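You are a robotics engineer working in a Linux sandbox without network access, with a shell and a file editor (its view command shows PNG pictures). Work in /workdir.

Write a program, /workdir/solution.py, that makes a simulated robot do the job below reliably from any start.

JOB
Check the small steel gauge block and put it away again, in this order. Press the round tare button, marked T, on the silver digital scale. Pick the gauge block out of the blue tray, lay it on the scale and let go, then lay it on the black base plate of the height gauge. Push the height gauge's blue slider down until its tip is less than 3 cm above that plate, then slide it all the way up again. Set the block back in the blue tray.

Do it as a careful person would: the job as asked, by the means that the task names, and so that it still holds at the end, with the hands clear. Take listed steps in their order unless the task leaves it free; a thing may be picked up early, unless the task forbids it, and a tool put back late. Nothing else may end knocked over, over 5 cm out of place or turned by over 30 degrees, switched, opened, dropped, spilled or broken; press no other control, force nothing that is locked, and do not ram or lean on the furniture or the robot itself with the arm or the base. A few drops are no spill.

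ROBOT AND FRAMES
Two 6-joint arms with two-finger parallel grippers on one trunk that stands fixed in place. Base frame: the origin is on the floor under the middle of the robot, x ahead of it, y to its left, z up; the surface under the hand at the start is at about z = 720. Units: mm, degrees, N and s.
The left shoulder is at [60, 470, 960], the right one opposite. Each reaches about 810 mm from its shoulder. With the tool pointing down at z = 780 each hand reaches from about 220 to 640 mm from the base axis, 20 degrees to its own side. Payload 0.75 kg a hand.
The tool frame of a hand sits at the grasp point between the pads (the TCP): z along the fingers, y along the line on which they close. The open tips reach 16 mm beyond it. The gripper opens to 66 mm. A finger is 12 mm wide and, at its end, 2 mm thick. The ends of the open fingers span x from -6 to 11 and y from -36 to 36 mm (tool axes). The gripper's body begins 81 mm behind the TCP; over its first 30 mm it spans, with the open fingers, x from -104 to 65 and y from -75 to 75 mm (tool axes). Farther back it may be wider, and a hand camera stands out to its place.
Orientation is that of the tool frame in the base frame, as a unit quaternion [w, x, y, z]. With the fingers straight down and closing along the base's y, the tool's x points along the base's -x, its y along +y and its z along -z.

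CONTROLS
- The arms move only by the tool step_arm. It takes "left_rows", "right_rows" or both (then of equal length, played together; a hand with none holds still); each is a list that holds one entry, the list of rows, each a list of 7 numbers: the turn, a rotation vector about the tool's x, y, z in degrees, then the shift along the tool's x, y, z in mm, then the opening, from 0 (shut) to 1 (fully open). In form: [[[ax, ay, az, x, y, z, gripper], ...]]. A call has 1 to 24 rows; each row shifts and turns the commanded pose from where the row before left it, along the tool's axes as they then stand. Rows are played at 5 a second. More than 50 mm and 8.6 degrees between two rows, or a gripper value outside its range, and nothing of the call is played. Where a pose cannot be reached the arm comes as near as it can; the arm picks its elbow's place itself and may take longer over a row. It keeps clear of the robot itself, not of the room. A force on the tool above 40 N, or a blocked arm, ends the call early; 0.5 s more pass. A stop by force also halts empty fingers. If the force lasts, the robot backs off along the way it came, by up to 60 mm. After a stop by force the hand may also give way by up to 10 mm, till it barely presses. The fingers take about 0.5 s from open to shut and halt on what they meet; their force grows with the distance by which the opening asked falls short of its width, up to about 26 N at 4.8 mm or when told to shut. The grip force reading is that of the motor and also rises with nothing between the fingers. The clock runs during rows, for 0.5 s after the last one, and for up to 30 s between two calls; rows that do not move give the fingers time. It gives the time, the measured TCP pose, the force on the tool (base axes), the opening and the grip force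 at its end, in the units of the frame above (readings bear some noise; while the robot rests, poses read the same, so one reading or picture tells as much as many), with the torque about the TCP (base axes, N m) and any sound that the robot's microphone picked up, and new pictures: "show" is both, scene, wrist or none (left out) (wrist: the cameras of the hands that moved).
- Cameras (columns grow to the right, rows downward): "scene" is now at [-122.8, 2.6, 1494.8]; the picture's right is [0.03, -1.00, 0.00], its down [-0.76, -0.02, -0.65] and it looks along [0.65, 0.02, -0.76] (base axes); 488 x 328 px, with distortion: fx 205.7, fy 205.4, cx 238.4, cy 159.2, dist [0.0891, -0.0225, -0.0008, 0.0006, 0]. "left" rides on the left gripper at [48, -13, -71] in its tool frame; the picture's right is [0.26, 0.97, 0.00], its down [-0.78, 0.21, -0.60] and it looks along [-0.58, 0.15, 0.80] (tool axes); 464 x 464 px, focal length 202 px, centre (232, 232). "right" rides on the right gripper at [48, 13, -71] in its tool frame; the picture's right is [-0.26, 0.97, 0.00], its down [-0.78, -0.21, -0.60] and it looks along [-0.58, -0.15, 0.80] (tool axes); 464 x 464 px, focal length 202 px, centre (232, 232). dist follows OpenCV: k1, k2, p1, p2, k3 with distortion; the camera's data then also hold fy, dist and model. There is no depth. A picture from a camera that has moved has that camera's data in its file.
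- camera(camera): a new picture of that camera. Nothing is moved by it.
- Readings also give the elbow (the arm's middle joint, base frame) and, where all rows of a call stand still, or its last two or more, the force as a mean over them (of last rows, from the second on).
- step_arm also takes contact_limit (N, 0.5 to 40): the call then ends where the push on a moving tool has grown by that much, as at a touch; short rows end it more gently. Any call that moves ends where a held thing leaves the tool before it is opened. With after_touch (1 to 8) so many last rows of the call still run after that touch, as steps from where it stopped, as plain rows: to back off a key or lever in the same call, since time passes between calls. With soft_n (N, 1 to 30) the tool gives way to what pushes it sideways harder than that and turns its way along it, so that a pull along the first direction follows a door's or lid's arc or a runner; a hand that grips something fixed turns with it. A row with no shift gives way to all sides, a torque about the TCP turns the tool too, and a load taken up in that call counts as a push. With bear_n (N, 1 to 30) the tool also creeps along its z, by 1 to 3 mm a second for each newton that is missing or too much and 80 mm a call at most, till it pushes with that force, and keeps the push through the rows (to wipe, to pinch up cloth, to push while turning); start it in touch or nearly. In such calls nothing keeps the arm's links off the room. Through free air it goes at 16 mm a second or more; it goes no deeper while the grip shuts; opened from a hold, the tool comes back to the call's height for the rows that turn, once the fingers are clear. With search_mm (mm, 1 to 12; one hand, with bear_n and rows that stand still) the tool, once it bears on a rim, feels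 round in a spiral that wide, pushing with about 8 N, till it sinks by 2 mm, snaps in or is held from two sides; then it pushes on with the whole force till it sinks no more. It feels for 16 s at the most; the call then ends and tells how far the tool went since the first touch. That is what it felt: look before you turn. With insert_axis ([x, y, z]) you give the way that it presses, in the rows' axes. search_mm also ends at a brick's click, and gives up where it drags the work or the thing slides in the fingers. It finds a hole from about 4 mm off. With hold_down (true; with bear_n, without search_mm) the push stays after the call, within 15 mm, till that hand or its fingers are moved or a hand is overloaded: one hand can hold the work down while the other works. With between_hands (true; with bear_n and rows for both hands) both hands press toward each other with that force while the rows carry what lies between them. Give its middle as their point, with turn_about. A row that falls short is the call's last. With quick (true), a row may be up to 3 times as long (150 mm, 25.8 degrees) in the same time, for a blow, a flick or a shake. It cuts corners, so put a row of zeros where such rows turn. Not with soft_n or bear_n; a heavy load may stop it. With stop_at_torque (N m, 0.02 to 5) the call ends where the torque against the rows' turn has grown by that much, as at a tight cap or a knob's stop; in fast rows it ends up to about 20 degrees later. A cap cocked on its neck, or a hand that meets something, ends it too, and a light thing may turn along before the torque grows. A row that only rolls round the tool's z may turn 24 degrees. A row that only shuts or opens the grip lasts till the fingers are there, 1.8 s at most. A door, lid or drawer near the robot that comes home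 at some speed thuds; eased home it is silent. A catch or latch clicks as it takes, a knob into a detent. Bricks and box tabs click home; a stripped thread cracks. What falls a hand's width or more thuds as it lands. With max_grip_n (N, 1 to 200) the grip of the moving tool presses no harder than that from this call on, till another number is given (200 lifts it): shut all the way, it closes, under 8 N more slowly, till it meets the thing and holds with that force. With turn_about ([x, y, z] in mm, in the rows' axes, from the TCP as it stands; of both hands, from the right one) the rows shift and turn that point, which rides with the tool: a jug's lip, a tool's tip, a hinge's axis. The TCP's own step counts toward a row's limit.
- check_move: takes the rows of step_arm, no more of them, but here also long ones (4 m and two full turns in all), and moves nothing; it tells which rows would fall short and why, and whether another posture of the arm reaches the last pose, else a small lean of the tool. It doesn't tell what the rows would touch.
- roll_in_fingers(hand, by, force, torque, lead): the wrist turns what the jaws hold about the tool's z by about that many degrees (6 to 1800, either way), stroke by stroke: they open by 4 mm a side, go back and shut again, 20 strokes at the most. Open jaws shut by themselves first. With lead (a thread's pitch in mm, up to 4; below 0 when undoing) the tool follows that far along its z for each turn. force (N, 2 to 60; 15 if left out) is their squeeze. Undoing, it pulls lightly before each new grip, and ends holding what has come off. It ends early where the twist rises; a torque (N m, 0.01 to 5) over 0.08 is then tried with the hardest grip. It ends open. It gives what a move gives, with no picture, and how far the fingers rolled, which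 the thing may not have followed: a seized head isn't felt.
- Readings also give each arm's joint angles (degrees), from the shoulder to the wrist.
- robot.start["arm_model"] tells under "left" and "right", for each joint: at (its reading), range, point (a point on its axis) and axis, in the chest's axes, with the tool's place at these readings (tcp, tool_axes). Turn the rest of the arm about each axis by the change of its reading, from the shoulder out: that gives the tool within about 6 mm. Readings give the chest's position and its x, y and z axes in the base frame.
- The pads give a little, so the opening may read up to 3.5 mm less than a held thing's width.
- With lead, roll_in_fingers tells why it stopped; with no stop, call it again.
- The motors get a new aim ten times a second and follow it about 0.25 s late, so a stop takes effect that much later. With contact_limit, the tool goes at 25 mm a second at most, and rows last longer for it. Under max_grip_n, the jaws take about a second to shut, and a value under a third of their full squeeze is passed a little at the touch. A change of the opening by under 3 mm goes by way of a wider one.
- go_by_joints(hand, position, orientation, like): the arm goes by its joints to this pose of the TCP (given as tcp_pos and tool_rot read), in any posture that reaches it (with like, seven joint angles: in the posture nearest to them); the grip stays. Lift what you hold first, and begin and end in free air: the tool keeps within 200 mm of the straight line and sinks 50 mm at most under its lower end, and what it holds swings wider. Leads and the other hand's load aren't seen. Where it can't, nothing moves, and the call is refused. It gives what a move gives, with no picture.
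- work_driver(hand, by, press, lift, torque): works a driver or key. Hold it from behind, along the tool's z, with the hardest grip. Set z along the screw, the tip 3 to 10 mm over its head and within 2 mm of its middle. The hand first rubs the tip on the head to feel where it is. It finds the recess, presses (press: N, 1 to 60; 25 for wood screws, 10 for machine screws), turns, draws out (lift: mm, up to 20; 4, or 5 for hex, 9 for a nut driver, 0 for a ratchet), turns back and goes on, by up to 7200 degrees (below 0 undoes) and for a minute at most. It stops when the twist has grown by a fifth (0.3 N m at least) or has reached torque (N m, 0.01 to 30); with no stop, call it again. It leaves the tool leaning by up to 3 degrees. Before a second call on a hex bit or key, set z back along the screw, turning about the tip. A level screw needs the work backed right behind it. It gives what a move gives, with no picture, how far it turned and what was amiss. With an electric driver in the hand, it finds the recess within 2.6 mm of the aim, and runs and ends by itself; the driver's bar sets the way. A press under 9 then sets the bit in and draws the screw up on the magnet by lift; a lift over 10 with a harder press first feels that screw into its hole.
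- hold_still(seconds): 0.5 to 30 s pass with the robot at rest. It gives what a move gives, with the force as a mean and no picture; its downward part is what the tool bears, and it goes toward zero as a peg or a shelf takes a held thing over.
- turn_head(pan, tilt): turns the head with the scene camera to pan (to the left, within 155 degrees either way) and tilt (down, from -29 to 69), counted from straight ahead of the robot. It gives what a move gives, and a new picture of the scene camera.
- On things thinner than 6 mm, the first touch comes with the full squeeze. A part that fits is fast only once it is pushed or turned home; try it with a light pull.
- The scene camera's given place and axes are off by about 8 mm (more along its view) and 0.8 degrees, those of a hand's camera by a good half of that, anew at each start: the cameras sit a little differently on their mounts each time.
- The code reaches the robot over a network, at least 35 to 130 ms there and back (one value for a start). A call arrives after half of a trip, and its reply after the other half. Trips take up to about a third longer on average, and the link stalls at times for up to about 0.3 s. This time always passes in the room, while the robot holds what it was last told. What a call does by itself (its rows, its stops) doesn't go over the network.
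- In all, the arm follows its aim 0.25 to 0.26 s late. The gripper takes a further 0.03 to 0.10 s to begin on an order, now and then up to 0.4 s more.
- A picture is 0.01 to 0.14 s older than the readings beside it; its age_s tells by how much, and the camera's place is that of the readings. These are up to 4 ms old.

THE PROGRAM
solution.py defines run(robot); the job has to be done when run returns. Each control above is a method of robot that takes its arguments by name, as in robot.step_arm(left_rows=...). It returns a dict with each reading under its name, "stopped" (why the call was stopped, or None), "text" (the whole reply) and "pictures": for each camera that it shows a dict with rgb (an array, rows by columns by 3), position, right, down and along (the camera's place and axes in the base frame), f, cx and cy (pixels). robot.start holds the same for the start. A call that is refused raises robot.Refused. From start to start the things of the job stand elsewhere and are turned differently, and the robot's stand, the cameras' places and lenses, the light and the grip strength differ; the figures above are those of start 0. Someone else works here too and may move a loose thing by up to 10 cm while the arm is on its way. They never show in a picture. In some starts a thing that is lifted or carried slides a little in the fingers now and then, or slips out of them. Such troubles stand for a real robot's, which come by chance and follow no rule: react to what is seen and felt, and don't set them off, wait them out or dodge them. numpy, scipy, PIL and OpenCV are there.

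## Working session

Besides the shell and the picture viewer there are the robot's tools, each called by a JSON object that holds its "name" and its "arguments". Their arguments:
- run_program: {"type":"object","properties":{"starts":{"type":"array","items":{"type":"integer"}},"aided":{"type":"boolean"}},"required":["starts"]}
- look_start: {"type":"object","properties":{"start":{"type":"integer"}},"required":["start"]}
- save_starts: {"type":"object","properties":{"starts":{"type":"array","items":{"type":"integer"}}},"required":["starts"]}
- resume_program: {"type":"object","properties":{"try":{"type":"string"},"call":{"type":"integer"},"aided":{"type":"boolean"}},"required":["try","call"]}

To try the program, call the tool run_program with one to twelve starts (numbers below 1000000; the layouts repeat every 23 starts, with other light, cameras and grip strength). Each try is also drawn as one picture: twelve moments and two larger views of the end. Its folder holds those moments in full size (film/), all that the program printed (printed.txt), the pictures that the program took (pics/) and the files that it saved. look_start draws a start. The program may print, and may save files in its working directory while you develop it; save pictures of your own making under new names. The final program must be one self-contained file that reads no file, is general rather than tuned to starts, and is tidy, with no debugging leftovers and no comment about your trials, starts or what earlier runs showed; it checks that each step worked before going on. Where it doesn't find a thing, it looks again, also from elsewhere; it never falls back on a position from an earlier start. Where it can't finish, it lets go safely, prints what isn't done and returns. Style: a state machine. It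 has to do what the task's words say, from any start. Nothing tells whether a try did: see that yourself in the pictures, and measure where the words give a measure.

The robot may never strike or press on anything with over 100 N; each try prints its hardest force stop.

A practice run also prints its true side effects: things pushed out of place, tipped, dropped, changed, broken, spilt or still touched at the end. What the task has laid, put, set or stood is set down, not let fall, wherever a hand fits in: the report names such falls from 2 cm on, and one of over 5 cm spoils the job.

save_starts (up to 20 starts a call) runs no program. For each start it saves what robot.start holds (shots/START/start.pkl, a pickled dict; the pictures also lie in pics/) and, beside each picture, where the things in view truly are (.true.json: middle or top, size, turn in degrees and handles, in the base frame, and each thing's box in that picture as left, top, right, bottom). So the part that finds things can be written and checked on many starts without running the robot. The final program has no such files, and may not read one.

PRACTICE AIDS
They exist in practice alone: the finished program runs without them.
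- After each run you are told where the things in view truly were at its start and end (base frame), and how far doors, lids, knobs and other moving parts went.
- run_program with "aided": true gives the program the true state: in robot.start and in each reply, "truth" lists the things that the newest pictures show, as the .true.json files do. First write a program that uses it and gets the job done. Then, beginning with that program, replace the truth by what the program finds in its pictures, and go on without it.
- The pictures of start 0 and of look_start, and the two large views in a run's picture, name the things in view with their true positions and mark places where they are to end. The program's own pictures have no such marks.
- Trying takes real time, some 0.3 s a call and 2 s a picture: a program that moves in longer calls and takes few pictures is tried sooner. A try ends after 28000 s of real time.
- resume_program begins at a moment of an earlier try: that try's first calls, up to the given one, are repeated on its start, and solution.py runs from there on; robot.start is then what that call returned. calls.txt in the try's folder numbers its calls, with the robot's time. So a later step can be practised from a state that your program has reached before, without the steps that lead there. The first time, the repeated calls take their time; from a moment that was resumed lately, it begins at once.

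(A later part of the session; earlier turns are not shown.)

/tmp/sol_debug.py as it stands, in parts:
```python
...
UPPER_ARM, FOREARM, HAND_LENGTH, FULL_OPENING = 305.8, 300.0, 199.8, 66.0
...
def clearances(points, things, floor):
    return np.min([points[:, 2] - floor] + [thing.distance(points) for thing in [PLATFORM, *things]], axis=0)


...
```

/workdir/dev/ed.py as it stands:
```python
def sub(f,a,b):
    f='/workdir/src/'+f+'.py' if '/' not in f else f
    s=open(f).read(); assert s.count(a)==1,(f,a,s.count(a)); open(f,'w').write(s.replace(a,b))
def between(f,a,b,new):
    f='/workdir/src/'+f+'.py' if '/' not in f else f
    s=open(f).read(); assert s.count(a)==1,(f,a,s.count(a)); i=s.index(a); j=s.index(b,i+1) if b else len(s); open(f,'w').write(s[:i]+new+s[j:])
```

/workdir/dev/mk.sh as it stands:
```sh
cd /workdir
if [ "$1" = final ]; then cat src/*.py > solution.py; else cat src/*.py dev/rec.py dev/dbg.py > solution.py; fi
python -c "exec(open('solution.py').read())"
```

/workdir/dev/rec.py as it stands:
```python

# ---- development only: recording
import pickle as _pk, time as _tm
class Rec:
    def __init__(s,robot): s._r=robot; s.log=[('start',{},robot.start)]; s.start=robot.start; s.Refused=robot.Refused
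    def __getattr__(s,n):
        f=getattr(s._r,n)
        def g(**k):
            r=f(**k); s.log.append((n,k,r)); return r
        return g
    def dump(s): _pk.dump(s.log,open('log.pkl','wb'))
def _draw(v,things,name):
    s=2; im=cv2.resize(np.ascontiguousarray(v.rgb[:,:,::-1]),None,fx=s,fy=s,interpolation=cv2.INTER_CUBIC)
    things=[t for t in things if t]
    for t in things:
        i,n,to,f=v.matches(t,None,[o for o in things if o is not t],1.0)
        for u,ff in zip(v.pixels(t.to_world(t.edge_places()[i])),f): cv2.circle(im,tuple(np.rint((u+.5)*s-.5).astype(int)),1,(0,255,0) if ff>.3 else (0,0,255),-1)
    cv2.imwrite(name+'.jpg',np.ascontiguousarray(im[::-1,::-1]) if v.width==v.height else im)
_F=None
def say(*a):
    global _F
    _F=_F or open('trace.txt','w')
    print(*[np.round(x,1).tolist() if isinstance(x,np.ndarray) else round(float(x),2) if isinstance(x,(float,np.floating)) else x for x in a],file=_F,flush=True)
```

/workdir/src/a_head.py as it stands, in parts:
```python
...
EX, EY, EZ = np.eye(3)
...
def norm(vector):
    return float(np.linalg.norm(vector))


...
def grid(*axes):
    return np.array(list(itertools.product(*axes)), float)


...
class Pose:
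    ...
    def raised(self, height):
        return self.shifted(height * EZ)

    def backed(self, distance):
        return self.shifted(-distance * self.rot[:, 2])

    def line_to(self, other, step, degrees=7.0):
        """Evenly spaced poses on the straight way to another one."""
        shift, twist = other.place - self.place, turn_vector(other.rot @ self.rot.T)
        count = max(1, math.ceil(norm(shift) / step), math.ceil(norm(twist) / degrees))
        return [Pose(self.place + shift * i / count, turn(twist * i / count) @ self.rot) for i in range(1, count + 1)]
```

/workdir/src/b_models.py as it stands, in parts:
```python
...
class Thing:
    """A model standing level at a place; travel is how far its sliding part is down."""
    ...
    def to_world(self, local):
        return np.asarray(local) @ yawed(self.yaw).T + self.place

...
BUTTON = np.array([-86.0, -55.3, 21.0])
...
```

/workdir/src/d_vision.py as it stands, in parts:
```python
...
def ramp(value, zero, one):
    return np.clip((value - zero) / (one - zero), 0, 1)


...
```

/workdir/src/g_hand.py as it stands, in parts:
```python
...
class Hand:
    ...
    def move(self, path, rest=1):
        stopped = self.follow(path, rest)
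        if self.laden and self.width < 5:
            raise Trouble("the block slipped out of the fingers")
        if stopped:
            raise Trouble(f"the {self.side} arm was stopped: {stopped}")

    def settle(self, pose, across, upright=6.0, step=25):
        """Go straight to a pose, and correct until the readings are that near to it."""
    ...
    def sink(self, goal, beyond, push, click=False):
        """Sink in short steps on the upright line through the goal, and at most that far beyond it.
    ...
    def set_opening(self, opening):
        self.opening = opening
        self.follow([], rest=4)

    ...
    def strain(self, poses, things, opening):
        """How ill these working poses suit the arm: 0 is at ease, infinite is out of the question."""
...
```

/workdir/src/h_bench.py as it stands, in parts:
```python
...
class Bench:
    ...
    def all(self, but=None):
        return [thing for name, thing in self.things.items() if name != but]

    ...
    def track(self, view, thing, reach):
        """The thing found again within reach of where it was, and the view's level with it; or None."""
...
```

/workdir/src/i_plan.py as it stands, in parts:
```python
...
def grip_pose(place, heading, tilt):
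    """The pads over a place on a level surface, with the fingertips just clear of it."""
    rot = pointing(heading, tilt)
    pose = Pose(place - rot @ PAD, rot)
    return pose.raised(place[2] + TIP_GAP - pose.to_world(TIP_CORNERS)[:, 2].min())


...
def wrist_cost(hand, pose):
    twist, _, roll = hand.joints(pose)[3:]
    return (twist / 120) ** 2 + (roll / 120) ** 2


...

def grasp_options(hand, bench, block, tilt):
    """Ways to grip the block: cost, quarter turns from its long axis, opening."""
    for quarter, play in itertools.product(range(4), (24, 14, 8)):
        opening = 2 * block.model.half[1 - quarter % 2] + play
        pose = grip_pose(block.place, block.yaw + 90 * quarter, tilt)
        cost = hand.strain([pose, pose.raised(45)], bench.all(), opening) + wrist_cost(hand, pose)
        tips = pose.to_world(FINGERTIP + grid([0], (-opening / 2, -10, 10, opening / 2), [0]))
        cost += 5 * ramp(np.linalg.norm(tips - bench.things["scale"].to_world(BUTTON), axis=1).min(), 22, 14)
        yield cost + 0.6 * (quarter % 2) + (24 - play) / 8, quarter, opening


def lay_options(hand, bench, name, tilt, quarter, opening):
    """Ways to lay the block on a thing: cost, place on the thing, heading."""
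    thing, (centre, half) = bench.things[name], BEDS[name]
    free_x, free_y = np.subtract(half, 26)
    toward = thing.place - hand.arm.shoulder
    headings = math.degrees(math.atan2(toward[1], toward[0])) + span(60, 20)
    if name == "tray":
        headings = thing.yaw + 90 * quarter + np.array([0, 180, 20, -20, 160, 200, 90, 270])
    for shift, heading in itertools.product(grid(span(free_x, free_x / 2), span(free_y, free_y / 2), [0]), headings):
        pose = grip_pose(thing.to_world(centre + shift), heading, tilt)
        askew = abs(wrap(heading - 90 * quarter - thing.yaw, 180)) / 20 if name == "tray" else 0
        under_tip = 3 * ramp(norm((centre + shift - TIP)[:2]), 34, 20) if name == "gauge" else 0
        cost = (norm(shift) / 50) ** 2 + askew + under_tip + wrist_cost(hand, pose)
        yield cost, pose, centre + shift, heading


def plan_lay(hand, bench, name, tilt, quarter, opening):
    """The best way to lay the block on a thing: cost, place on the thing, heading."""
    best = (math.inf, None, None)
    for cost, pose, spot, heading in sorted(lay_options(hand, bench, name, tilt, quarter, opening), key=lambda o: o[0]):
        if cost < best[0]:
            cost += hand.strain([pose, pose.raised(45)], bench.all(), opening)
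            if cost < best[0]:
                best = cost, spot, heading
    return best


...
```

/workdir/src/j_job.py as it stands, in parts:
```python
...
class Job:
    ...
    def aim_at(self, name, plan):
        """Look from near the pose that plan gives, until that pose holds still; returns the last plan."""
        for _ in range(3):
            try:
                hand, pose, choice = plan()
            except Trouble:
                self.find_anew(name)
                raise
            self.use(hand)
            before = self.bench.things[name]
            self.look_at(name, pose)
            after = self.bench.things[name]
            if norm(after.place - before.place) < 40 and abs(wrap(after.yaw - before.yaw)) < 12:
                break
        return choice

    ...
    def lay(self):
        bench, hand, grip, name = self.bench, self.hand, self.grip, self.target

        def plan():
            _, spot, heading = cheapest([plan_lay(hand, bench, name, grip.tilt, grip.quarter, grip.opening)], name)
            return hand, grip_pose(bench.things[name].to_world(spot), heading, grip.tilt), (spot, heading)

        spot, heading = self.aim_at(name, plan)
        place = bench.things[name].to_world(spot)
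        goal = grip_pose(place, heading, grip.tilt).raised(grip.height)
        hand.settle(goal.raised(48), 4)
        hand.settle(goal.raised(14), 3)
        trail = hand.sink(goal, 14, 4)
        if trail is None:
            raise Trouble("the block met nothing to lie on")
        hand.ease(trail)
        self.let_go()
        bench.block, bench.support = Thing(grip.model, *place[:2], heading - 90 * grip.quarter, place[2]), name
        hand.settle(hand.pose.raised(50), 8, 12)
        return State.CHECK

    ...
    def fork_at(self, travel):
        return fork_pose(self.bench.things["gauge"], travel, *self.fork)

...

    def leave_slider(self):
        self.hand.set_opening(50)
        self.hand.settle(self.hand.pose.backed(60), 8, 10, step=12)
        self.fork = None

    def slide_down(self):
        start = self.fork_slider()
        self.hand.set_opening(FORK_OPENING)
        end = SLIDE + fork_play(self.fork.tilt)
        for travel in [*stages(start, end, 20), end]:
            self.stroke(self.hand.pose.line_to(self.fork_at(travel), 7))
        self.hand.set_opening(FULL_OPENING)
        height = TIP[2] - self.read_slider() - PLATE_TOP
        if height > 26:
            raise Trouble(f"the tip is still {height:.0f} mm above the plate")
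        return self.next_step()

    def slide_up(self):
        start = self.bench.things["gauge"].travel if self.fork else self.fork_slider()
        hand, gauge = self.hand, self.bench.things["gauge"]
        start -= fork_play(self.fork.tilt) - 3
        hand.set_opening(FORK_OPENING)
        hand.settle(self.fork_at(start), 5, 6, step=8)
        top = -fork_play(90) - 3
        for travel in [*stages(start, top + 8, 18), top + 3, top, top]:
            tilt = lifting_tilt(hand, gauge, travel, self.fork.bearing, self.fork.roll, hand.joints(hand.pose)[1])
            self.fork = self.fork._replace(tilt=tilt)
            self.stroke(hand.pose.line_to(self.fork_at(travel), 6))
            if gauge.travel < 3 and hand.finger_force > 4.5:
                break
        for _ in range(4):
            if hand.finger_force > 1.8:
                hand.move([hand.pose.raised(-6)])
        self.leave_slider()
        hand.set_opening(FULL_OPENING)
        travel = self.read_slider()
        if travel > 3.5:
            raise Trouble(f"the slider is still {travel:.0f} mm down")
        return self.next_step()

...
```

```bash
cd /workdir; python dev/sum.py 015; cat > dev/ctx.sh <<'E'
# usage: ctx.sh run_start before after
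grep -B$2 -A$3 '^!!' /workdir/runs/$1/trace.txt | sed -E 's/ +/ /g; s/, /,/g' | cut -c1-${4:-150}
E
sh dev/ctx.sh 015_start3 7 0 130
```

```text
015_start0 276s |find 03ov.47 |tare s-1 |pick |seek s+0n |lay s-0 |check 15fb.48 |pick s+1n |lay s+2 |check |DN |UP |pick s+0n |lay s+1 |check |clear
015_start1 290s |find 03ov.46 |tare s+0 |pick |seek s-2n |lay s-0 |check |pick s-1n |lay s+4 |check |DN |UP |pick s+1n |lay s+1 |check |clear
015_start3 447s |find 03ov.44 |tare s-2 |pick |seek s-0n |lay s+2 |check |pick s-2n !!the block slipped out of the fingers!! |pick |seek s-2n |lay s+4 |check |DN |UP |pick s-1n |lay !!the block slipped out of the fingers!! |pick |seek s-1n !!the block slipped out of the fingers!! |pick |seek F36 !!the left arm was stopped: stopped in row 2 (lef!! |pick s-1n |lay s+0 |check |clear
015_start4 295s |find 03ov.46 |tare s+2 |pick |seek s-1n |lay s+1 |check |pick s-2n |lay s+2 |check |DN |UP |pick s+1n |lay s-0 |check |clear
015_start6 262s |find 03ov.44 |tare s-0 |pick |seek s-0n |lay s+1 |check |pick 17fb.39 18fb.4 s-2n |lay s+3 |check |DN |UP |pick s-1n |lay s+4 |check |clear
015_start8 348s |find 03ov.46 |tare s+0 |pick |seek s-0n |lay F35 s-1 |check 15fb.48 |pick 17fb.47 s+0n !!the block slipped out of the fingers!! |pick |seek 21fbX 25fb.47 s-1n |lay 28sv.46 s+1 |check |DN 34sl.49 35sl.49 |UP |pick 37sv.49 s+0n |lay s-0 |check |clear
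015_start9 282s |find |tare s-1 |pick |seek s-1n |lay s-1 |check |pick s+1n |lay s+4 |check |DN |UP |pick s+0n |lay s-1 |check |clear
015_start10 274s |find |tare s-1 |pick |seek s+1n |lay s-2 |check |pick s-1n |lay s-0 |check |DN |UP |pick s+1n |lay s-2 |check |clear
015_start11 315s |find 03ov.46 |tare s-1 |pick |seek s-1n |lay s+2 |check 15fb.46 |pick s-2n |lay s+2 |check |DN 27sl.46 |UP |pick s-3n |lay !!the block slipped out of the fingers!! |pick |seek s-2n |lay s+1 |check |clear
015_start12 267s |find 03ov.49 |tare s-1 |pick |seek s-1n |lay s+1 |check |pick s-0n |lay s+1 |check |DN |UP |pick s-1n |lay s+1 |check |clear
 #66 l 152.6 1 [464.5,19.1,772.7] miss [-0.1,-2.9,2.7] F [2.5,-3.3,5.3] w 43.8 0.0 j 49.1
 #67 l 153.7 1 [463.5,21.9,765.2] miss [-1.1,-0.1,-1.5] F [-4.3,5.4,4.9] w 43.8 0.1 j 49.7
 #68 l 154.7 1 [465.2,22.3,763.0] miss [0.6,0.3,0.3] F [-2.5,0.8,5.0] w 43.8 0.1 j 50.0
 #69 l 155.8 1 [464.8,23.3,758.5] miss [0.2,1.3,-2.0] F [-11.3,12.1,4.1] w 43.8 0.0 j 50.5
 sink None miss [0.2,1.3,-1.8]
 #70 l 157.4 0 [465.1,23.5,758.5] miss F [-6.3,5.0,4.6] w 19.2 26.1 j 50.5
 #71 l 160.0 4 [461.3,27.8,783.2] miss [-3.8,4.3,-21.8] F [-8.4,9.5,-1.0] w 0.0 20.0 j 47.5 stopped in row 5 (left hand): the held
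!! the block slipped out of the fingers
--
 #158 l 312.4 1 [503.2,300.9,781.7] miss [-2.0,0.8,-1.6] F [-7.9,5.2,5.5] w 43.6 0.0 j 30.3
 sink None miss [-2.0,0.8,-0.6]
 #159 l 314.1 0 [503.5,298.9,781.7] miss F [-4.6,0.3,3.9] w 19.0 26.3 j 30.4
 #160 l 315.5 3 [498.2,301.8,799.0] miss [-5.3,2.9,-17.7] F [-0.2,0.5,-10.6] w 19.0 25.8 j 27.6
 #161 l 316.8 2 [504.0,299.2,817.2] miss [0.5,0.3,0.5] F [7.2,-4.9,-6.8] w 19.0 26.6 j 25.5
== lay 6 call 161
 #162 l 319.1 10 [381.5,240.0,853.1] miss [88.8,40.7,-11.1] F [-7.5,6.1,2.7] w 0.0 18.3 j 10.9 stopped in row 8 (left hand): the h
!! the block slipped out of the fingers
--
 #173 l 351.4 1 [391.5,269.3,751.7] miss [0.3,-0.0,0.7] F [2.4,-1.8,6.0] w 59.0 0.0 j 31.2
 #174 l 352.5 1 [390.5,269.0,747.5] miss [-0.7,-0.3,0.6] F [1.5,-0.2,4.9] w 59.0 0.0 j 31.9
 #175 l 353.5 1 [389.6,271.5,743.2] miss [-1.6,2.2,-1.6] F [-5.1,2.9,5.5] w 59.0 0.0 j 32.5
 #176 l 354.6 1 [390.0,270.9,741.2] miss [-1.2,1.6,0.5] F [-6.3,3.8,8.8] w 58.6 0.1 j 32.8
 sink None miss [-1.2,1.6,-0.8]
 #177 l 356.2 0 [390.8,270.2,740.9] miss F [-7.1,3.9,7.3] w 34.2 26.1 j 32.9
 #178 l 358.0 5 [388.3,271.8,792.5] miss [-2.5,1.6,-12.5] F [4.9,-2.9,-9.3] w 0.3 17.0 j 25.0
!! the block slipped out of the fingers
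--
 46fb OK 0 0.7 0.75 [384.2,274.4,720.0] 163.55 0.0 lv [1.9,-1.7,1.5] None 1.3s
 #185 l 384.6 4 [388.2,272.3,797.6] miss [1.1,-1.3,8.8] F [-7.5,3.7,5.2] w 44.0 0.1 j 20.0
 #186 l 385.6 1 [386.9,273.1,789.6] miss [-0.2,-0.5,0.8] F [-9.4,4.4,3.3] w 44.0 0.0 j 21.4
 #187 l 386.5 0 [387.1,273.0,789.7] miss F [-10.1,3.5,4.0] w 44.0 0.1 j 21.4
 47fb OK 0 0.72 0.75 [384.9,275.4,720.0] 163.75 0.0 lv [1.8,-1.5,2.0] None 1.2s
 #188 l 389.0 2 [394.0,270.4,772.9] miss [6.3,-4.1,16.1] F [-14.8,8.2,31.7] w 43.7 0.1 j 24.4
 #189 l 390.0 1 [397.1,268.7,773.3] miss [9.4,-5.8,16.5] F [-0.8,0.2,1.2] w 44.3 0.4 j 24.5 stopped in row 2 (left hand): the forc
!! the left arm was stopped: stopped in row 2 (left hand): the force on the tool passed its limit at 43 N (the readings are from a
```

```bash
cd /workdir; sh dev/ctx.sh 015_start8 6 0 130; sh dev/ctx.sh 015_start11 6 0 130; awk '/== slide_up/{p=1} /== pick 6/{p=0} p' runs/015_start9/trace.txt | sed -E 's/^ +#([0-9]+) . [0-9.]+ ([0-9]+) \[[^,]*,[^,]*, ([0-9.]+)\]/\2 z\3/' | cut -c1-110
```

```text
 #61 l 141.5 1 [445.4,-59.7,774.8] miss [-0.9,-4.2,3.6] F [3.0,-4.6,4.1] w 44.0 0.0 j 57.9
 #62 l 142.5 1 [445.8,-55.2,767.8] miss [-0.5,0.3,-1.0] F [-5.5,6.7,4.6] w 44.0 0.0 j 58.5
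 #63 l 143.5 1 [445.3,-53.2,760.8] miss [-1.0,2.3,-3.3] F [-5.9,7.8,5.8] w 44.0 0.1 j 59.1
 sink None miss [-1.0,2.3,0.3]
 #64 l 145.1 0 [445.4,-53.4,760.6] miss F [-12.9,17.9,4.9] w 19.1 28.2 j 59.1
 #65 l 146.5 3 [441.4,-47.9,775.7] miss [-4.0,5.5,-29.3] F [5.4,-7.4,-7.8] w 0.0 21.0 j 57.2
!! the block slipped out of the fingers
 sink None miss [-2.3,0.6,-2.7]
 #146 l 249.6 0 [554.7,331.4,779.5] miss F [-3.8,1.9,4.8] w 19.2 21.8 j 36.5
 #147 l 250.9 3 [546.7,333.5,791.2] miss [-8.0,2.1,-23.3] F [-1.8,-0.1,-9.7] w 19.2 21.7 j 34.7
 #148 l 252.1 2 [554.7,331.0,816.4] miss [0.0,-0.4,1.9] F [-2.3,0.5,-9.5] w 19.9 0.0 j 32.2
== lay 6 call 148
 #149 l 253.3 10 [551.7,328.0,825.4] miss [191.7,117.3,-42.8] F [-14.8,3.2,1.4] w 0.1 17.4 j 30.5 stopped in row 2 (left hand): th
!! the block slipped out of the fingers
== slide_up 5 call 109
0 z833.9 miss  F [-2.3, 2.9, 1.9] w 29.9 0.0 j 60.5
1 z841.0 miss [0.1, 0.2, -0.2] F [-14.6, 17.7, 7.1] w 29.9 0.5 j 61.7
3 z847.6 miss [-2.1, -0.2, -8.4] F [-5.0, 8.5, 1.6] w 30.7 2.2 j 62.4
4 z864.1 miss [-2.3, -1.8, -6.5] F [2.6, -4.4, -3.2] w 30.8 2.8 j 62.7
4 z884.7 miss [-1.2, -2.5, -0.7] F [0.8, -4.3, -2.9] w 30.8 2.2 j 62.7
3 z898.0 miss [-1.2, -2.6, -2.3] F [-4.7, -0.2, -3.8] w 30.8 3.1 j 62.7
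3 z914.3 miss [-2.0, -2.2, -0.9] F [-11.0, 5.8, -1.6] w 30.2 2.8 j 62.7
2 z918.2 miss [-0.8, -0.9, -1.8] F [-1.8, -4.7, -5.3] w 30.9 3.1 j 62.8
1 z918.5 miss [-0.8, -0.7, -4.4] F [-16.2, 12.0, -2.8] w 31.5 5.0 j 62.8
1 z918.3 miss [0.1, 0.2, 5.8] F [-17.5, 15.0, 0.5] w 31.3 4.4 j 63.0
1 z918.2 miss [1.0, 1.1, 5.9] F [-17.2, 16.3, 3.0] w 30.6 2.5 j 63.5
1 z917.8 miss [2.6, 2.4, 5.6] F [-16.9, 17.0, 6.1] w 30.6 2.0 j 64.0
1 z917.8 miss [2.4, 2.7, 6.0] F [-14.6, 15.7, 6.9] w 30.0 0.2 j 64.7
0 z920.1 miss  F [-14.1, 15.1, 7.3] w 50.1 0.0 j 64.8
5 z889.8 miss [1.6, 5.2, -20.8] F [13.2, -17.0, -11.4] w 50.1 0.0 j 64.6
2 z904.9 miss [-1.4, 1.4, -5.7] F [1.3, 0.3, -7.4] w 50.1 0.0 j 63.0
0 z906.1 miss  F [4.9, -5.1, -9.1] w 66.1 0.0 j 63.0
0 z906.5 miss  F [5.5, -5.8, -9.0] w 66.1 0.1 j 62.9
  28sl OK gauge 0.52 0.39 [545.6, 184.7, 720.0] -1.55 0.6 lv [-0.7, 1.8, -1.2]  0.8s
```

```bash
cd /workdir; python - <<'E'
import sys; sys.path.insert(0,'dev')
from ed import *
between('i_plan','def grasp_options(','def lay_options(','''def tip_cost(bench, pose, opening):
    """How near the fingertips pass to a wall or to the button on their way down to a pose."""
    tips = pose.to_world(grid((-1, 10), (-opening / 2 - 1, opening / 2 + 1), [16]))
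    room = clearances(np.vstack([tips + height * EZ for height in range(8, 46, 5)]), bench.all(), 0).min()
    button = np.linalg.norm(tips - bench.things["scale"].to_world(BUTTON), axis=1).min()
    return 6 * ramp(room, 10, 2) ** 2 + 5 * ramp(button, 20, 12) if room > 1 else math.inf


def grasp_options(hand, bench, block, tilt):
    """Ways to grip the block: cost, quarter turns from its long axis, opening."""
    for quarter, play in itertools.product(range(4), (24, 14, 8)):
        opening = 2 * block.model.half[1 - quarter % 2] + play
        pose = grip_pose(block.place, block.yaw + 90 * quarter, tilt)
        cost = hand.strain([pose, pose.raised(45)], bench.all(), opening) + tip_cost(bench, pose, opening)
        yield cost + wrist_cost(hand, pose) + 0.6 * (quarter % 2) + (24 - play) / 8, quarter, opening


''')
sub('i_plan','''            cost += hand.strain([pose, pose.raised(45)], bench.all(), opening)
''','''            cost += hand.strain([pose, pose.raised(45)], bench.all(), opening) + tip_cost(bench, pose, opening)
''')
between('j_job','    def leave_slider(self','    def slide_down(self','''    def leave_slider(self):
        self.hand.set_opening(FULL_OPENING)
        middle, self.fork = self.fork_at(self.bench.things["gauge"].travel), None
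        for distance in (7, 15, 24, 36, 60):
            self.hand.move(self.hand.pose.line_to(middle.backed(distance), 8))

''')
sub('j_job','''        for _ in range(4):
            if hand.finger_force > 1.8:
                hand.move([hand.pose.raised(-6)])
        self.leave_slider()
        hand.set_opening(FULL_OPENING)
''','''        for _ in range(3):
            if hand.finger_force > 3.5:
                hand.move([hand.pose.raised(-6)])
        self.leave_slider()
''')
sub('j_job','''        place = bench.things[name].to_world(spot)
        goal = grip_pose(place, heading, grip.tilt).raised(grip.height)
        hand.settle(goal.raised(48), 4)
        hand.settle(goal.raised(14), 3)
        trail = hand.sink(goal, 14, 4)
''','''        hand.settle(goal().raised(52), 4)
        self.track(name)
        hand.settle(goal().raised(14), 3)
        trail = hand.sink(goal(), 14, 4)
''')
sub('j_job','''        spot, heading = self.aim_at(name, plan)
''','''        def goal():
            return grip_pose(bench.things[name].to_world(spot), heading, grip.tilt).raised(grip.height)

        spot, heading = self.aim_at(name, plan)
''')
sub('j_job','''        bench.block, bench.support = Thing(grip.model, *place[:2], heading - 90 * grip.quarter, place[2]), name
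''','''        x, y, z = bench.things[name].to_world(spot)
        bench.block, bench.support = Thing(grip.model, x, y, heading - 90 * grip.quarter, z), name
''')
E
sh dev/mk.sh
```

```text
(no output)
```

{"name": "run_program", "arguments": {"starts": [13,15,16,17,18,19,21,22,3,9]}}

```text
start 13: the program ran to its end; ended at 307 s after 178 calls; force stops 0; side effects: none; picture: runs/016_start13/film.png
truly, at the start (base frame, mm): digital scale tare button middle [384.0, 94.0, 739.0], slid to -0.0 (shut 0.0, open 2.0); gauge block middle [350.0, 329.0, 728.0], turned -90.0 degrees; digital scale pan top [488.0, 149.0, 738.0], turned -90.0 degrees; height gauge plate top [518.0, 429.0, 760.0], turned -90.0 degrees; gauge slider middle [605.0, 426.0, 908.0], slid to 1.5 (shut 0.0, open 90.0); parts tray top [350.0, 329.0, 724.0], turned 0.0 degrees; parts tray middle [350.0, 329.0, 737.0], turned 0.0 degrees
truly, at the end (base frame, mm): gauge block middle [367.0, 342.0, 728.0], turned -72.0 degrees; digital scale pan top [488.0, 149.0, 738.0], turned -90.0 degrees; height gauge plate top [518.0, 429.0, 760.0], turned -90.0 degrees; gauge slider middle [605.0, 426.0, 909.0], slid to 0.1 (shut 0.0, open 90.0); parts tray top [350.0, 329.0, 724.0], turned 0.0 degrees; parts tray middle [350.0, 329.0, 737.0], turned 0.0 degrees; height gauge middle [545.0, 429.0, 858.0], turned -90.0 degrees
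truly, parts that move: digital scale tare button slides from 0 (shut) to 2 (open) mm: -0 at the start, -0 to 2 on the way, -0 at the end; gauge slider slides from 0 (shut) to 90 (open) mm: 1.5 at the start, -0 to 75.9 on the way, 0.1 at the end
Could not pick up the block: the block slipped out of the fingers.
The job is done.

start 15: the program ran to its end; ended at 291 s after 172 calls; force stops 0; side effects: none; picture: runs/016_start15/film.png
truly, at the start (base frame, mm): digital scale tare button middle [384.0, -34.0, 739.0], slid to -0.0 (shut 0.0, open 2.0); gauge block middle [350.0, 201.0, 728.0], turned -90.0 degrees; digital scale pan top [488.0, 21.0, 738.0], turned -90.0 degrees; height gauge plate top [518.0, 301.0, 760.0], turned -90.0 degrees; gauge slider middle [605.0, 298.0, 908.0], slid to 1.5 (shut 0.0, open 90.0); parts tray top [350.0, 201.0, 724.0], turned 0.0 degrees; digital scale middle [470.0, 21.0, 729.0], turned -90.0 degrees; parts tray middle [350.0, 201.0, 737.0], turned 0.0 degrees
truly, at the end (base frame, mm): digital scale tare button middle [384.0, -34.0, 739.0], slid to -0.0 (shut 0.0, open 2.0); gauge block middle [351.0, 204.0, 728.0], turned -90.0 degrees; digital scale pan top [488.0, 21.0, 738.0], turned -90.0 degrees; height gauge plate top [518.0, 301.0, 760.0], turned -90.0 degrees; gauge slider middle [605.0, 298.0, 909.0], slid to 0.1 (shut 0.0, open 90.0); parts tray top [350.0, 201.0, 724.0], turned 0.0 degrees; wiping cloth middle [555.0, 530.0, 730.0], turned -87.0 degrees
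truly, parts that move: digital scale tare button slides from 0 (shut) to 2 (open) mm: -0 at the start, -0 to 2 on the way, -0 at the end; gauge slider slides from 0 (shut) to 90 (open) mm: 1.5 at the start, -0 to 75.6 on the way, 0.1 at the end
The job is done.

start 16: the program ran to its end; ended at 300 s after 169 calls; force stops 0; side effects: none; picture: runs/016_start16/film.png
truly, at the start (base frame, mm): digital scale tare button middle [250.0, -151.0, 739.0], slid to -0.0 (shut 0.0, open 2.0); gauge block middle [392.0, 39.0, 728.0], turned -135.0 degrees; digital scale pan top [363.0, -186.0, 738.0], turned -135.0 degrees; height gauge plate top [582.0, -9.0, 760.0], turned -135.0 degrees; gauge slider middle [641.0, -73.0, 908.0], slid to 1.5 (shut 0.0, open 90.0); parts tray top [392.0, 39.0, 724.0], turned -45.0 degrees; digital scale middle [350.0, -173.0, 729.0], turned -135.0 degrees; parts tray middle [392.0, 39.0, 737.0], turned -45.0 degrees; aluminium blank middle [403.0, -375.0, 732.0], turned -132.0 degrees; chip brush middle [580.0, -233.0, 728.0], turned -129.0 degrees
truly, at the end (base frame, mm): digital scale tare button middle [250.0, -151.0, 739.0], slid to -0.0 (shut 0.0, open 2.0); gauge block middle [385.0, 41.0, 728.0], turned -136.0 degrees; digital scale pan top [363.0, -186.0, 738.0], turned -135.0 degrees; height gauge plate top [582.0, -9.0, 760.0], turned -135.0 degrees; gauge slider middle [642.0, -73.0, 909.0], slid to 0.1 (shut 0.0, open 90.0); parts tray top [391.0, 40.0, 724.0], turned -45.0 degrees; milled part middle [322.0, -541.0, 732.0], turned -139.0 degrees; aluminium blank middle [403.0, -375.0, 732.0], turned -132.0 degrees; milled part middle [664.0, 713.0, 946.0], turned -135.0 degrees
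truly, parts that move: digital scale tare button slides from 0 (shut) to 2 (open) mm: -0 at the start, -0 to 2 on the way, -0 at the end; gauge slider slides from 0 (shut) to 90 (open) mm: 1.5 at the start, -0 to 75.3 on the way, 0.1 at the end
The job is done.

start 17: the program ran to its end; ended at 296 s after 155 calls; force stops 0; side effects: none; picture: runs/016_start17/film.png
truly, at the start (base frame, mm): digital scale tare button middle [334.0, -166.0, 739.0], slid to -0.0 (shut 0.0, open 2.0); gauge block middle [300.0, 69.0, 728.0], turned -90.0 degrees; digital scale pan top [438.0, -111.0, 738.0], turned -90.0 degrees; height gauge plate top [468.0, 169.0, 760.0], turned -90.0 degrees; gauge slider middle [555.0, 166.0, 908.0], slid to 1.5 (shut 0.0, open 90.0); parts tray top [300.0, 69.0, 724.0], turned 0.0 degrees; parts tray middle [300.0, 69.0, 737.0], turned 0.0 degrees; height gauge middle [495.0, 169.0, 858.0], turned -90.0 degrees; digital scale middle [420.0, -111.0, 729.0], turned -90.0 degrees
truly, at the end (base frame, mm): digital scale tare button middle [334.0, -166.0, 739.0], slid to -0.0 (shut 0.0, open 2.0); gauge block middle [302.0, 70.0, 728.0], turned -92.0 degrees; digital scale pan top [438.0, -111.0, 738.0], turned -90.0 degrees; height gauge plate top [468.0, 169.0, 760.0], turned -90.0 degrees; gauge slider middle [555.0, 166.0, 909.0], slid to 0.1 (shut 0.0, open 90.0); parts tray top [300.0, 69.0, 724.0], turned 0.0 degrees; wiping cloth middle [505.0, 580.0, 730.0], turned -87.0 degrees
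truly, parts that move: digital scale tare button slides from 0 (shut) to 2 (open) mm: -0 at the start, -0 to 2 on the way, -0 at the end; gauge slider slides from 0 (shut) to 90 (open) mm: 1.5 at the start, -0 to 76.7 on the way, 0.1 at the end
The job is done.

start 18: the program ran to its end; ended at 236 s after 133 calls; force stops 0; side effects: none; picture: runs/016_start18/film.png
truly, at the start (base frame, mm): digital scale tare button middle [384.0, -141.0, 739.0], slid to -0.0 (shut 0.0, open 2.0); gauge block middle [350.0, 94.0, 728.0], turned -90.0 degrees; digital scale pan top [488.0, -86.0, 738.0], turned -90.0 degrees; height gauge plate top [518.0, 194.0, 760.0], turned -90.0 degrees; gauge slider middle [605.0, 191.0, 908.0], slid to 1.5 (shut 0.0, open 90.0); parts tray top [350.0, 94.0, 724.0], turned 0.0 degrees; digital scale middle [470.0, -86.0, 729.0], turned -90.0 degrees; parts tray middle [350.0, 94.0, 737.0], turned 0.0 degrees; height gauge middle [545.0, 194.0, 858.0], turned -90.0 degrees
truly, at the end (base frame, mm): digital scale tare button middle [384.0, -141.0, 739.0], slid to -0.0 (shut 0.0, open 2.0); gauge block middle [507.0, 191.0, 764.0], turned -101.0 degrees; digital scale pan top [488.0, -86.0, 738.0], turned -90.0 degrees; height gauge plate top [518.0, 194.0, 760.0], turned -90.0 degrees; gauge slider middle [605.0, 191.0, 908.0], slid to 1.6 (shut 0.0, open 90.0); parts tray top [350.0, 94.0, 724.0], turned 0.0 degrees
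truly, parts that move: digital scale tare button slides from 0 (shut) to 2 (open) mm: -0 at the start, -0 to 1.5 on the way, -0 at the end; gauge slider slides from 0 (shut) to 90 (open) mm: 1.5 at the start, 1.5 to 1.6 on the way, 1.6 at the end
Could not lay the block down: the gauge was not where it had been.
Could not lay the block down: the gauge was not where it had been.
Could not lay the block down: the gauge was not where it had been.
Could not lay the block down: the gauge was not where it had been.
Could not lay the block down: the gauge was not where it had been.
Could not lay the block down: the gauge was not where it had been.
Could not lay the block down: the gauge was not where it had been.
Not done: lay the block on the base plate; push the slider down; slide the slider up; set the block back in the tray; take the hands away.

start 19: the program ran to its end; ended at 306 s after 171 calls; force stops 0; side effects: none; picture: runs/016_start19/film.png
truly, at the start (base frame, mm): digital scale tare button middle [384.0, 35.0, 739.0], slid to -0.0 (shut 0.0, open 2.0); gauge block middle [350.0, 270.0, 728.0], turned -90.0 degrees; digital scale pan top [488.0, 90.0, 738.0], turned -90.0 degrees; height gauge plate top [518.0, 370.0, 760.0], turned -90.0 degrees; gauge slider middle [605.0, 367.0, 908.0], slid to 1.5 (shut 0.0, open 90.0); parts tray top [350.0, 270.0, 724.0], turned 0.0 degrees
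truly, at the end (base frame, mm): digital scale tare button middle [384.0, 35.0, 739.0], slid to -0.0 (shut 0.0, open 2.0); gauge block middle [347.0, 270.0, 728.0], turned 91.0 degrees; digital scale pan top [488.0, 90.0, 738.0], turned -90.0 degrees; height gauge plate top [518.0, 370.0, 760.0], turned -90.0 degrees; gauge slider middle [605.0, 367.0, 909.0], slid to 0.8 (shut 0.0, open 90.0); parts tray top [350.0, 270.0, 724.0], turned 0.0 degrees; parts tray middle [350.0, 270.0, 737.0], turned 0.0 degrees
truly, parts that move: digital scale tare button slides from 0 (shut) to 2 (open) mm: -0 at the start, -0 to 1.7 on the way, -0 at the end; gauge slider slides from 0 (shut) to 90 (open) mm: 1.5 at the start, -0 to 77.1 on the way, 0.8 at the end
The job is done.

start 21: the program ran to its end; ended at 236 s after 121 calls; force stops 0; side effects: none; picture: runs/016_start21/film.png
truly, at the start (base frame, mm): digital scale tare button middle [375.0, -35.0, 739.0], slid to -0.0 (shut 0.0, open 2.0); gauge block middle [341.0, 200.0, 728.0], turned -90.0 degrees; digital scale pan top [479.0, 20.0, 738.0], turned -90.0 degrees; height gauge plate top [509.0, 300.0, 760.0], turned -90.0 degrees; gauge slider middle [596.0, 297.0, 908.0], slid to 1.5 (shut 0.0, open 90.0); parts tray top [341.0, 200.0, 724.0], turned 0.0 degrees; digital scale middle [461.0, 20.0, 729.0], turned -90.0 degrees; parts tray middle [341.0, 200.0, 737.0], turned 0.0 degrees
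truly, at the end (base frame, mm): gauge block middle [481.0, 274.0, 764.0], turned -134.0 degrees; digital scale pan top [479.0, 20.0, 738.0], turned -90.0 degrees; height gauge plate top [509.0, 300.0, 760.0], turned -90.0 degrees; gauge slider middle [596.0, 297.0, 908.0], slid to 1.6 (shut 0.0, open 90.0); parts tray top [341.0, 200.0, 724.0], turned 0.0 degrees; wiping cloth middle [505.0, 580.0, 730.0], turned -87.0 degrees
truly, parts that move: digital scale tare button slides from 0 (shut) to 2 (open) mm: -0 at the start, -0 to 2 on the way, -0 at the end; gauge slider slides from 0 (shut) to 90 (open) mm: 1.5 at the start, 1.5 to 1.6 on the way, 1.6 at the end
Could not lay the block down: the gauge was not where it had been.
Could not lay the block down: the gauge was not where it had been.
Could not lay the block down: the gauge was not where it had been.
Could not lay the block down: the gauge was not where it had been.
Could not lay the block down: the gauge was not where it had been.
Could not lay the block down: the gauge was not where it had been.
Could not lay the block down: the gauge was not where it had been.
Not done: lay the block on the base plate; push the slider down; slide the slider up; set the block back in the tray; take the hands away.

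start 22: the program ran to its end; ended at 278 s after 159 calls; force stops 0; side effects: none; picture: runs/016_start22/film.png
truly, at the start (base frame, mm): digital scale tare button middle [334.0, -85.0, 739.0], slid to -0.0 (shut 0.0, open 2.0); gauge block middle [300.0, 150.0, 728.0], turned -90.0 degrees; digital scale pan top [438.0, -30.0, 738.0], turned -90.0 degrees; height gauge plate top [468.0, 250.0, 760.0], turned -90.0 degrees; gauge slider middle [555.0, 247.0, 908.0], slid to 1.5 (shut 0.0, open 90.0); parts tray top [300.0, 150.0, 724.0], turned 0.0 degrees; digital scale middle [420.0, -30.0, 729.0], turned -90.0 degrees; parts tray middle [300.0, 150.0, 737.0], turned 0.0 degrees; height gauge middle [495.0, 250.0, 858.0], turned -90.0 degrees
truly, at the end (base frame, mm): digital scale tare button middle [334.0, -85.0, 739.0], slid to -0.0 (shut 0.0, open 2.0); gauge block middle [297.0, 147.0, 728.0], turned -92.0 degrees; digital scale pan top [438.0, -30.0, 738.0], turned -90.0 degrees; height gauge plate top [468.0, 250.0, 760.0], turned -90.0 degrees; gauge slider middle [555.0, 247.0, 909.0], slid to 0.1 (shut 0.0, open 90.0); parts tray top [300.0, 150.0, 724.0], turned 0.0 degrees
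truly, parts that move: digital scale tare button slides from 0 (shut) to 2 (open) mm: -0 at the start, -0 to 2 on the way, -0 at the end; gauge slider slides from 0 (shut) to 90 (open) mm: 1.5 at the start, -0 to 74.1 on the way, 0.1 at the end
The job is done.

start 3: the program ran to its end; ended at 292 s after 134 calls; force stops 0; side effects: none; picture: runs/016_start3/film.png
truly, at the start (base frame, mm): digital scale tare button middle [384.0, -40.0, 739.0], slid to -0.0 (shut 0.0, open 2.0); gauge block middle [350.0, 195.0, 728.0], turned -90.0 degrees; digital scale pan top [488.0, 15.0, 738.0], turned -90.0 degrees; height gauge plate top [518.0, 295.0, 760.0], turned -90.0 degrees; gauge slider middle [605.0, 292.0, 908.0], slid to 1.5 (shut 0.0, open 90.0); parts tray top [350.0, 195.0, 724.0], turned 0.0 degrees; digital scale middle [470.0, 15.0, 729.0], turned -90.0 degrees; parts tray middle [350.0, 195.0, 737.0], turned 0.0 degrees
truly, at the end (base frame, mm): digital scale tare button middle [384.0, -40.0, 739.0], slid to -0.0 (shut 0.0, open 2.0); gauge block middle [487.0, 270.0, 764.0], turned -129.0 degrees; digital scale pan top [488.0, 15.0, 738.0], turned -90.0 degrees; height gauge plate top [518.0, 295.0, 760.0], turned -90.0 degrees; gauge slider middle [605.0, 292.0, 908.0], slid to 1.5 (shut 0.0, open 90.0); parts tray top [350.0, 195.0, 724.0], turned 0.0 degrees
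truly, parts that move: digital scale tare button slides from 0 (shut) to 2 (open) mm: -0 at the start, -0 to 2 on the way, -0 at the end; gauge slider slides from 0 (shut) to 90 (open) mm: 1.5 at the start, 1.5 to 1.5 on the way, 1.5 at the end
Could not pick up the block: the block was not where it had been.
Could not lay the block down: the gauge was not where it had been.
Could not lay the block down: the gauge was not where it had been.
Could not lay the block down: the gauge was not where it had been.
Could not lay the block down: the gauge was not where it had been.
Could not lay the block down: the gauge was not where it had been.
Could not lay the block down: the gauge was not where it had been.
Not done: lay the block on the base plate; push the slider down; slide the slider up; set the block back in the tray; take the hands away.

start 9: the program ran to its end; ended at 324 s after 185 calls; force stops 0; side effects: none; picture: runs/016_start9/film.png
truly, at the start (base frame, mm): digital scale tare button middle [384.0, -149.0, 739.0], slid to -0.0 (shut 0.0, open 2.0); gauge block middle [350.0, 86.0, 728.0], turned -90.0 degrees; digital scale pan top [488.0, -94.0, 738.0], turned -90.0 degrees; height gauge plate top [518.0, 186.0, 760.0], turned -90.0 degrees; gauge slider middle [605.0, 183.0, 908.0], slid to 1.5 (shut 0.0, open 90.0); parts tray top [350.0, 86.0, 724.0], turned 0.0 degrees; parts tray middle [350.0, 86.0, 737.0], turned 0.0 degrees; digital scale middle [470.0, -94.0, 729.0], turned -90.0 degrees; height gauge middle [545.0, 186.0, 858.0], turned -90.0 degrees
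truly, at the end (base frame, mm): digital scale tare button middle [384.0, -149.0, 739.0], slid to -0.0 (shut 0.0, open 2.0); gauge block middle [342.0, 86.0, 728.0], turned -90.0 degrees; digital scale pan top [488.0, -94.0, 738.0], turned -90.0 degrees; height gauge plate top [518.0, 186.0, 760.0], turned -90.0 degrees; gauge slider middle [605.0, 183.0, 909.0], slid to 0.1 (shut 0.0, open 90.0); parts tray top [350.0, 86.0, 724.0], turned 0.0 degrees
truly, parts that move: digital scale tare button slides from 0 (shut) to 2 (open) mm: -0 at the start, -0 to 2 on the way, -0 at the end; gauge slider slides from 0 (shut) to 90 (open) mm: 1.5 at the start, -0 to 74.4 on the way, 0.1 at the end
Could not lay the block down: the gauge was not where it had been.
Could not lay the block down: the gauge was not where it had been.
Could not lay the block down: the gauge was not where it had been.
Could not lay the block down: the gauge was not where it had been.
The job is done.
```

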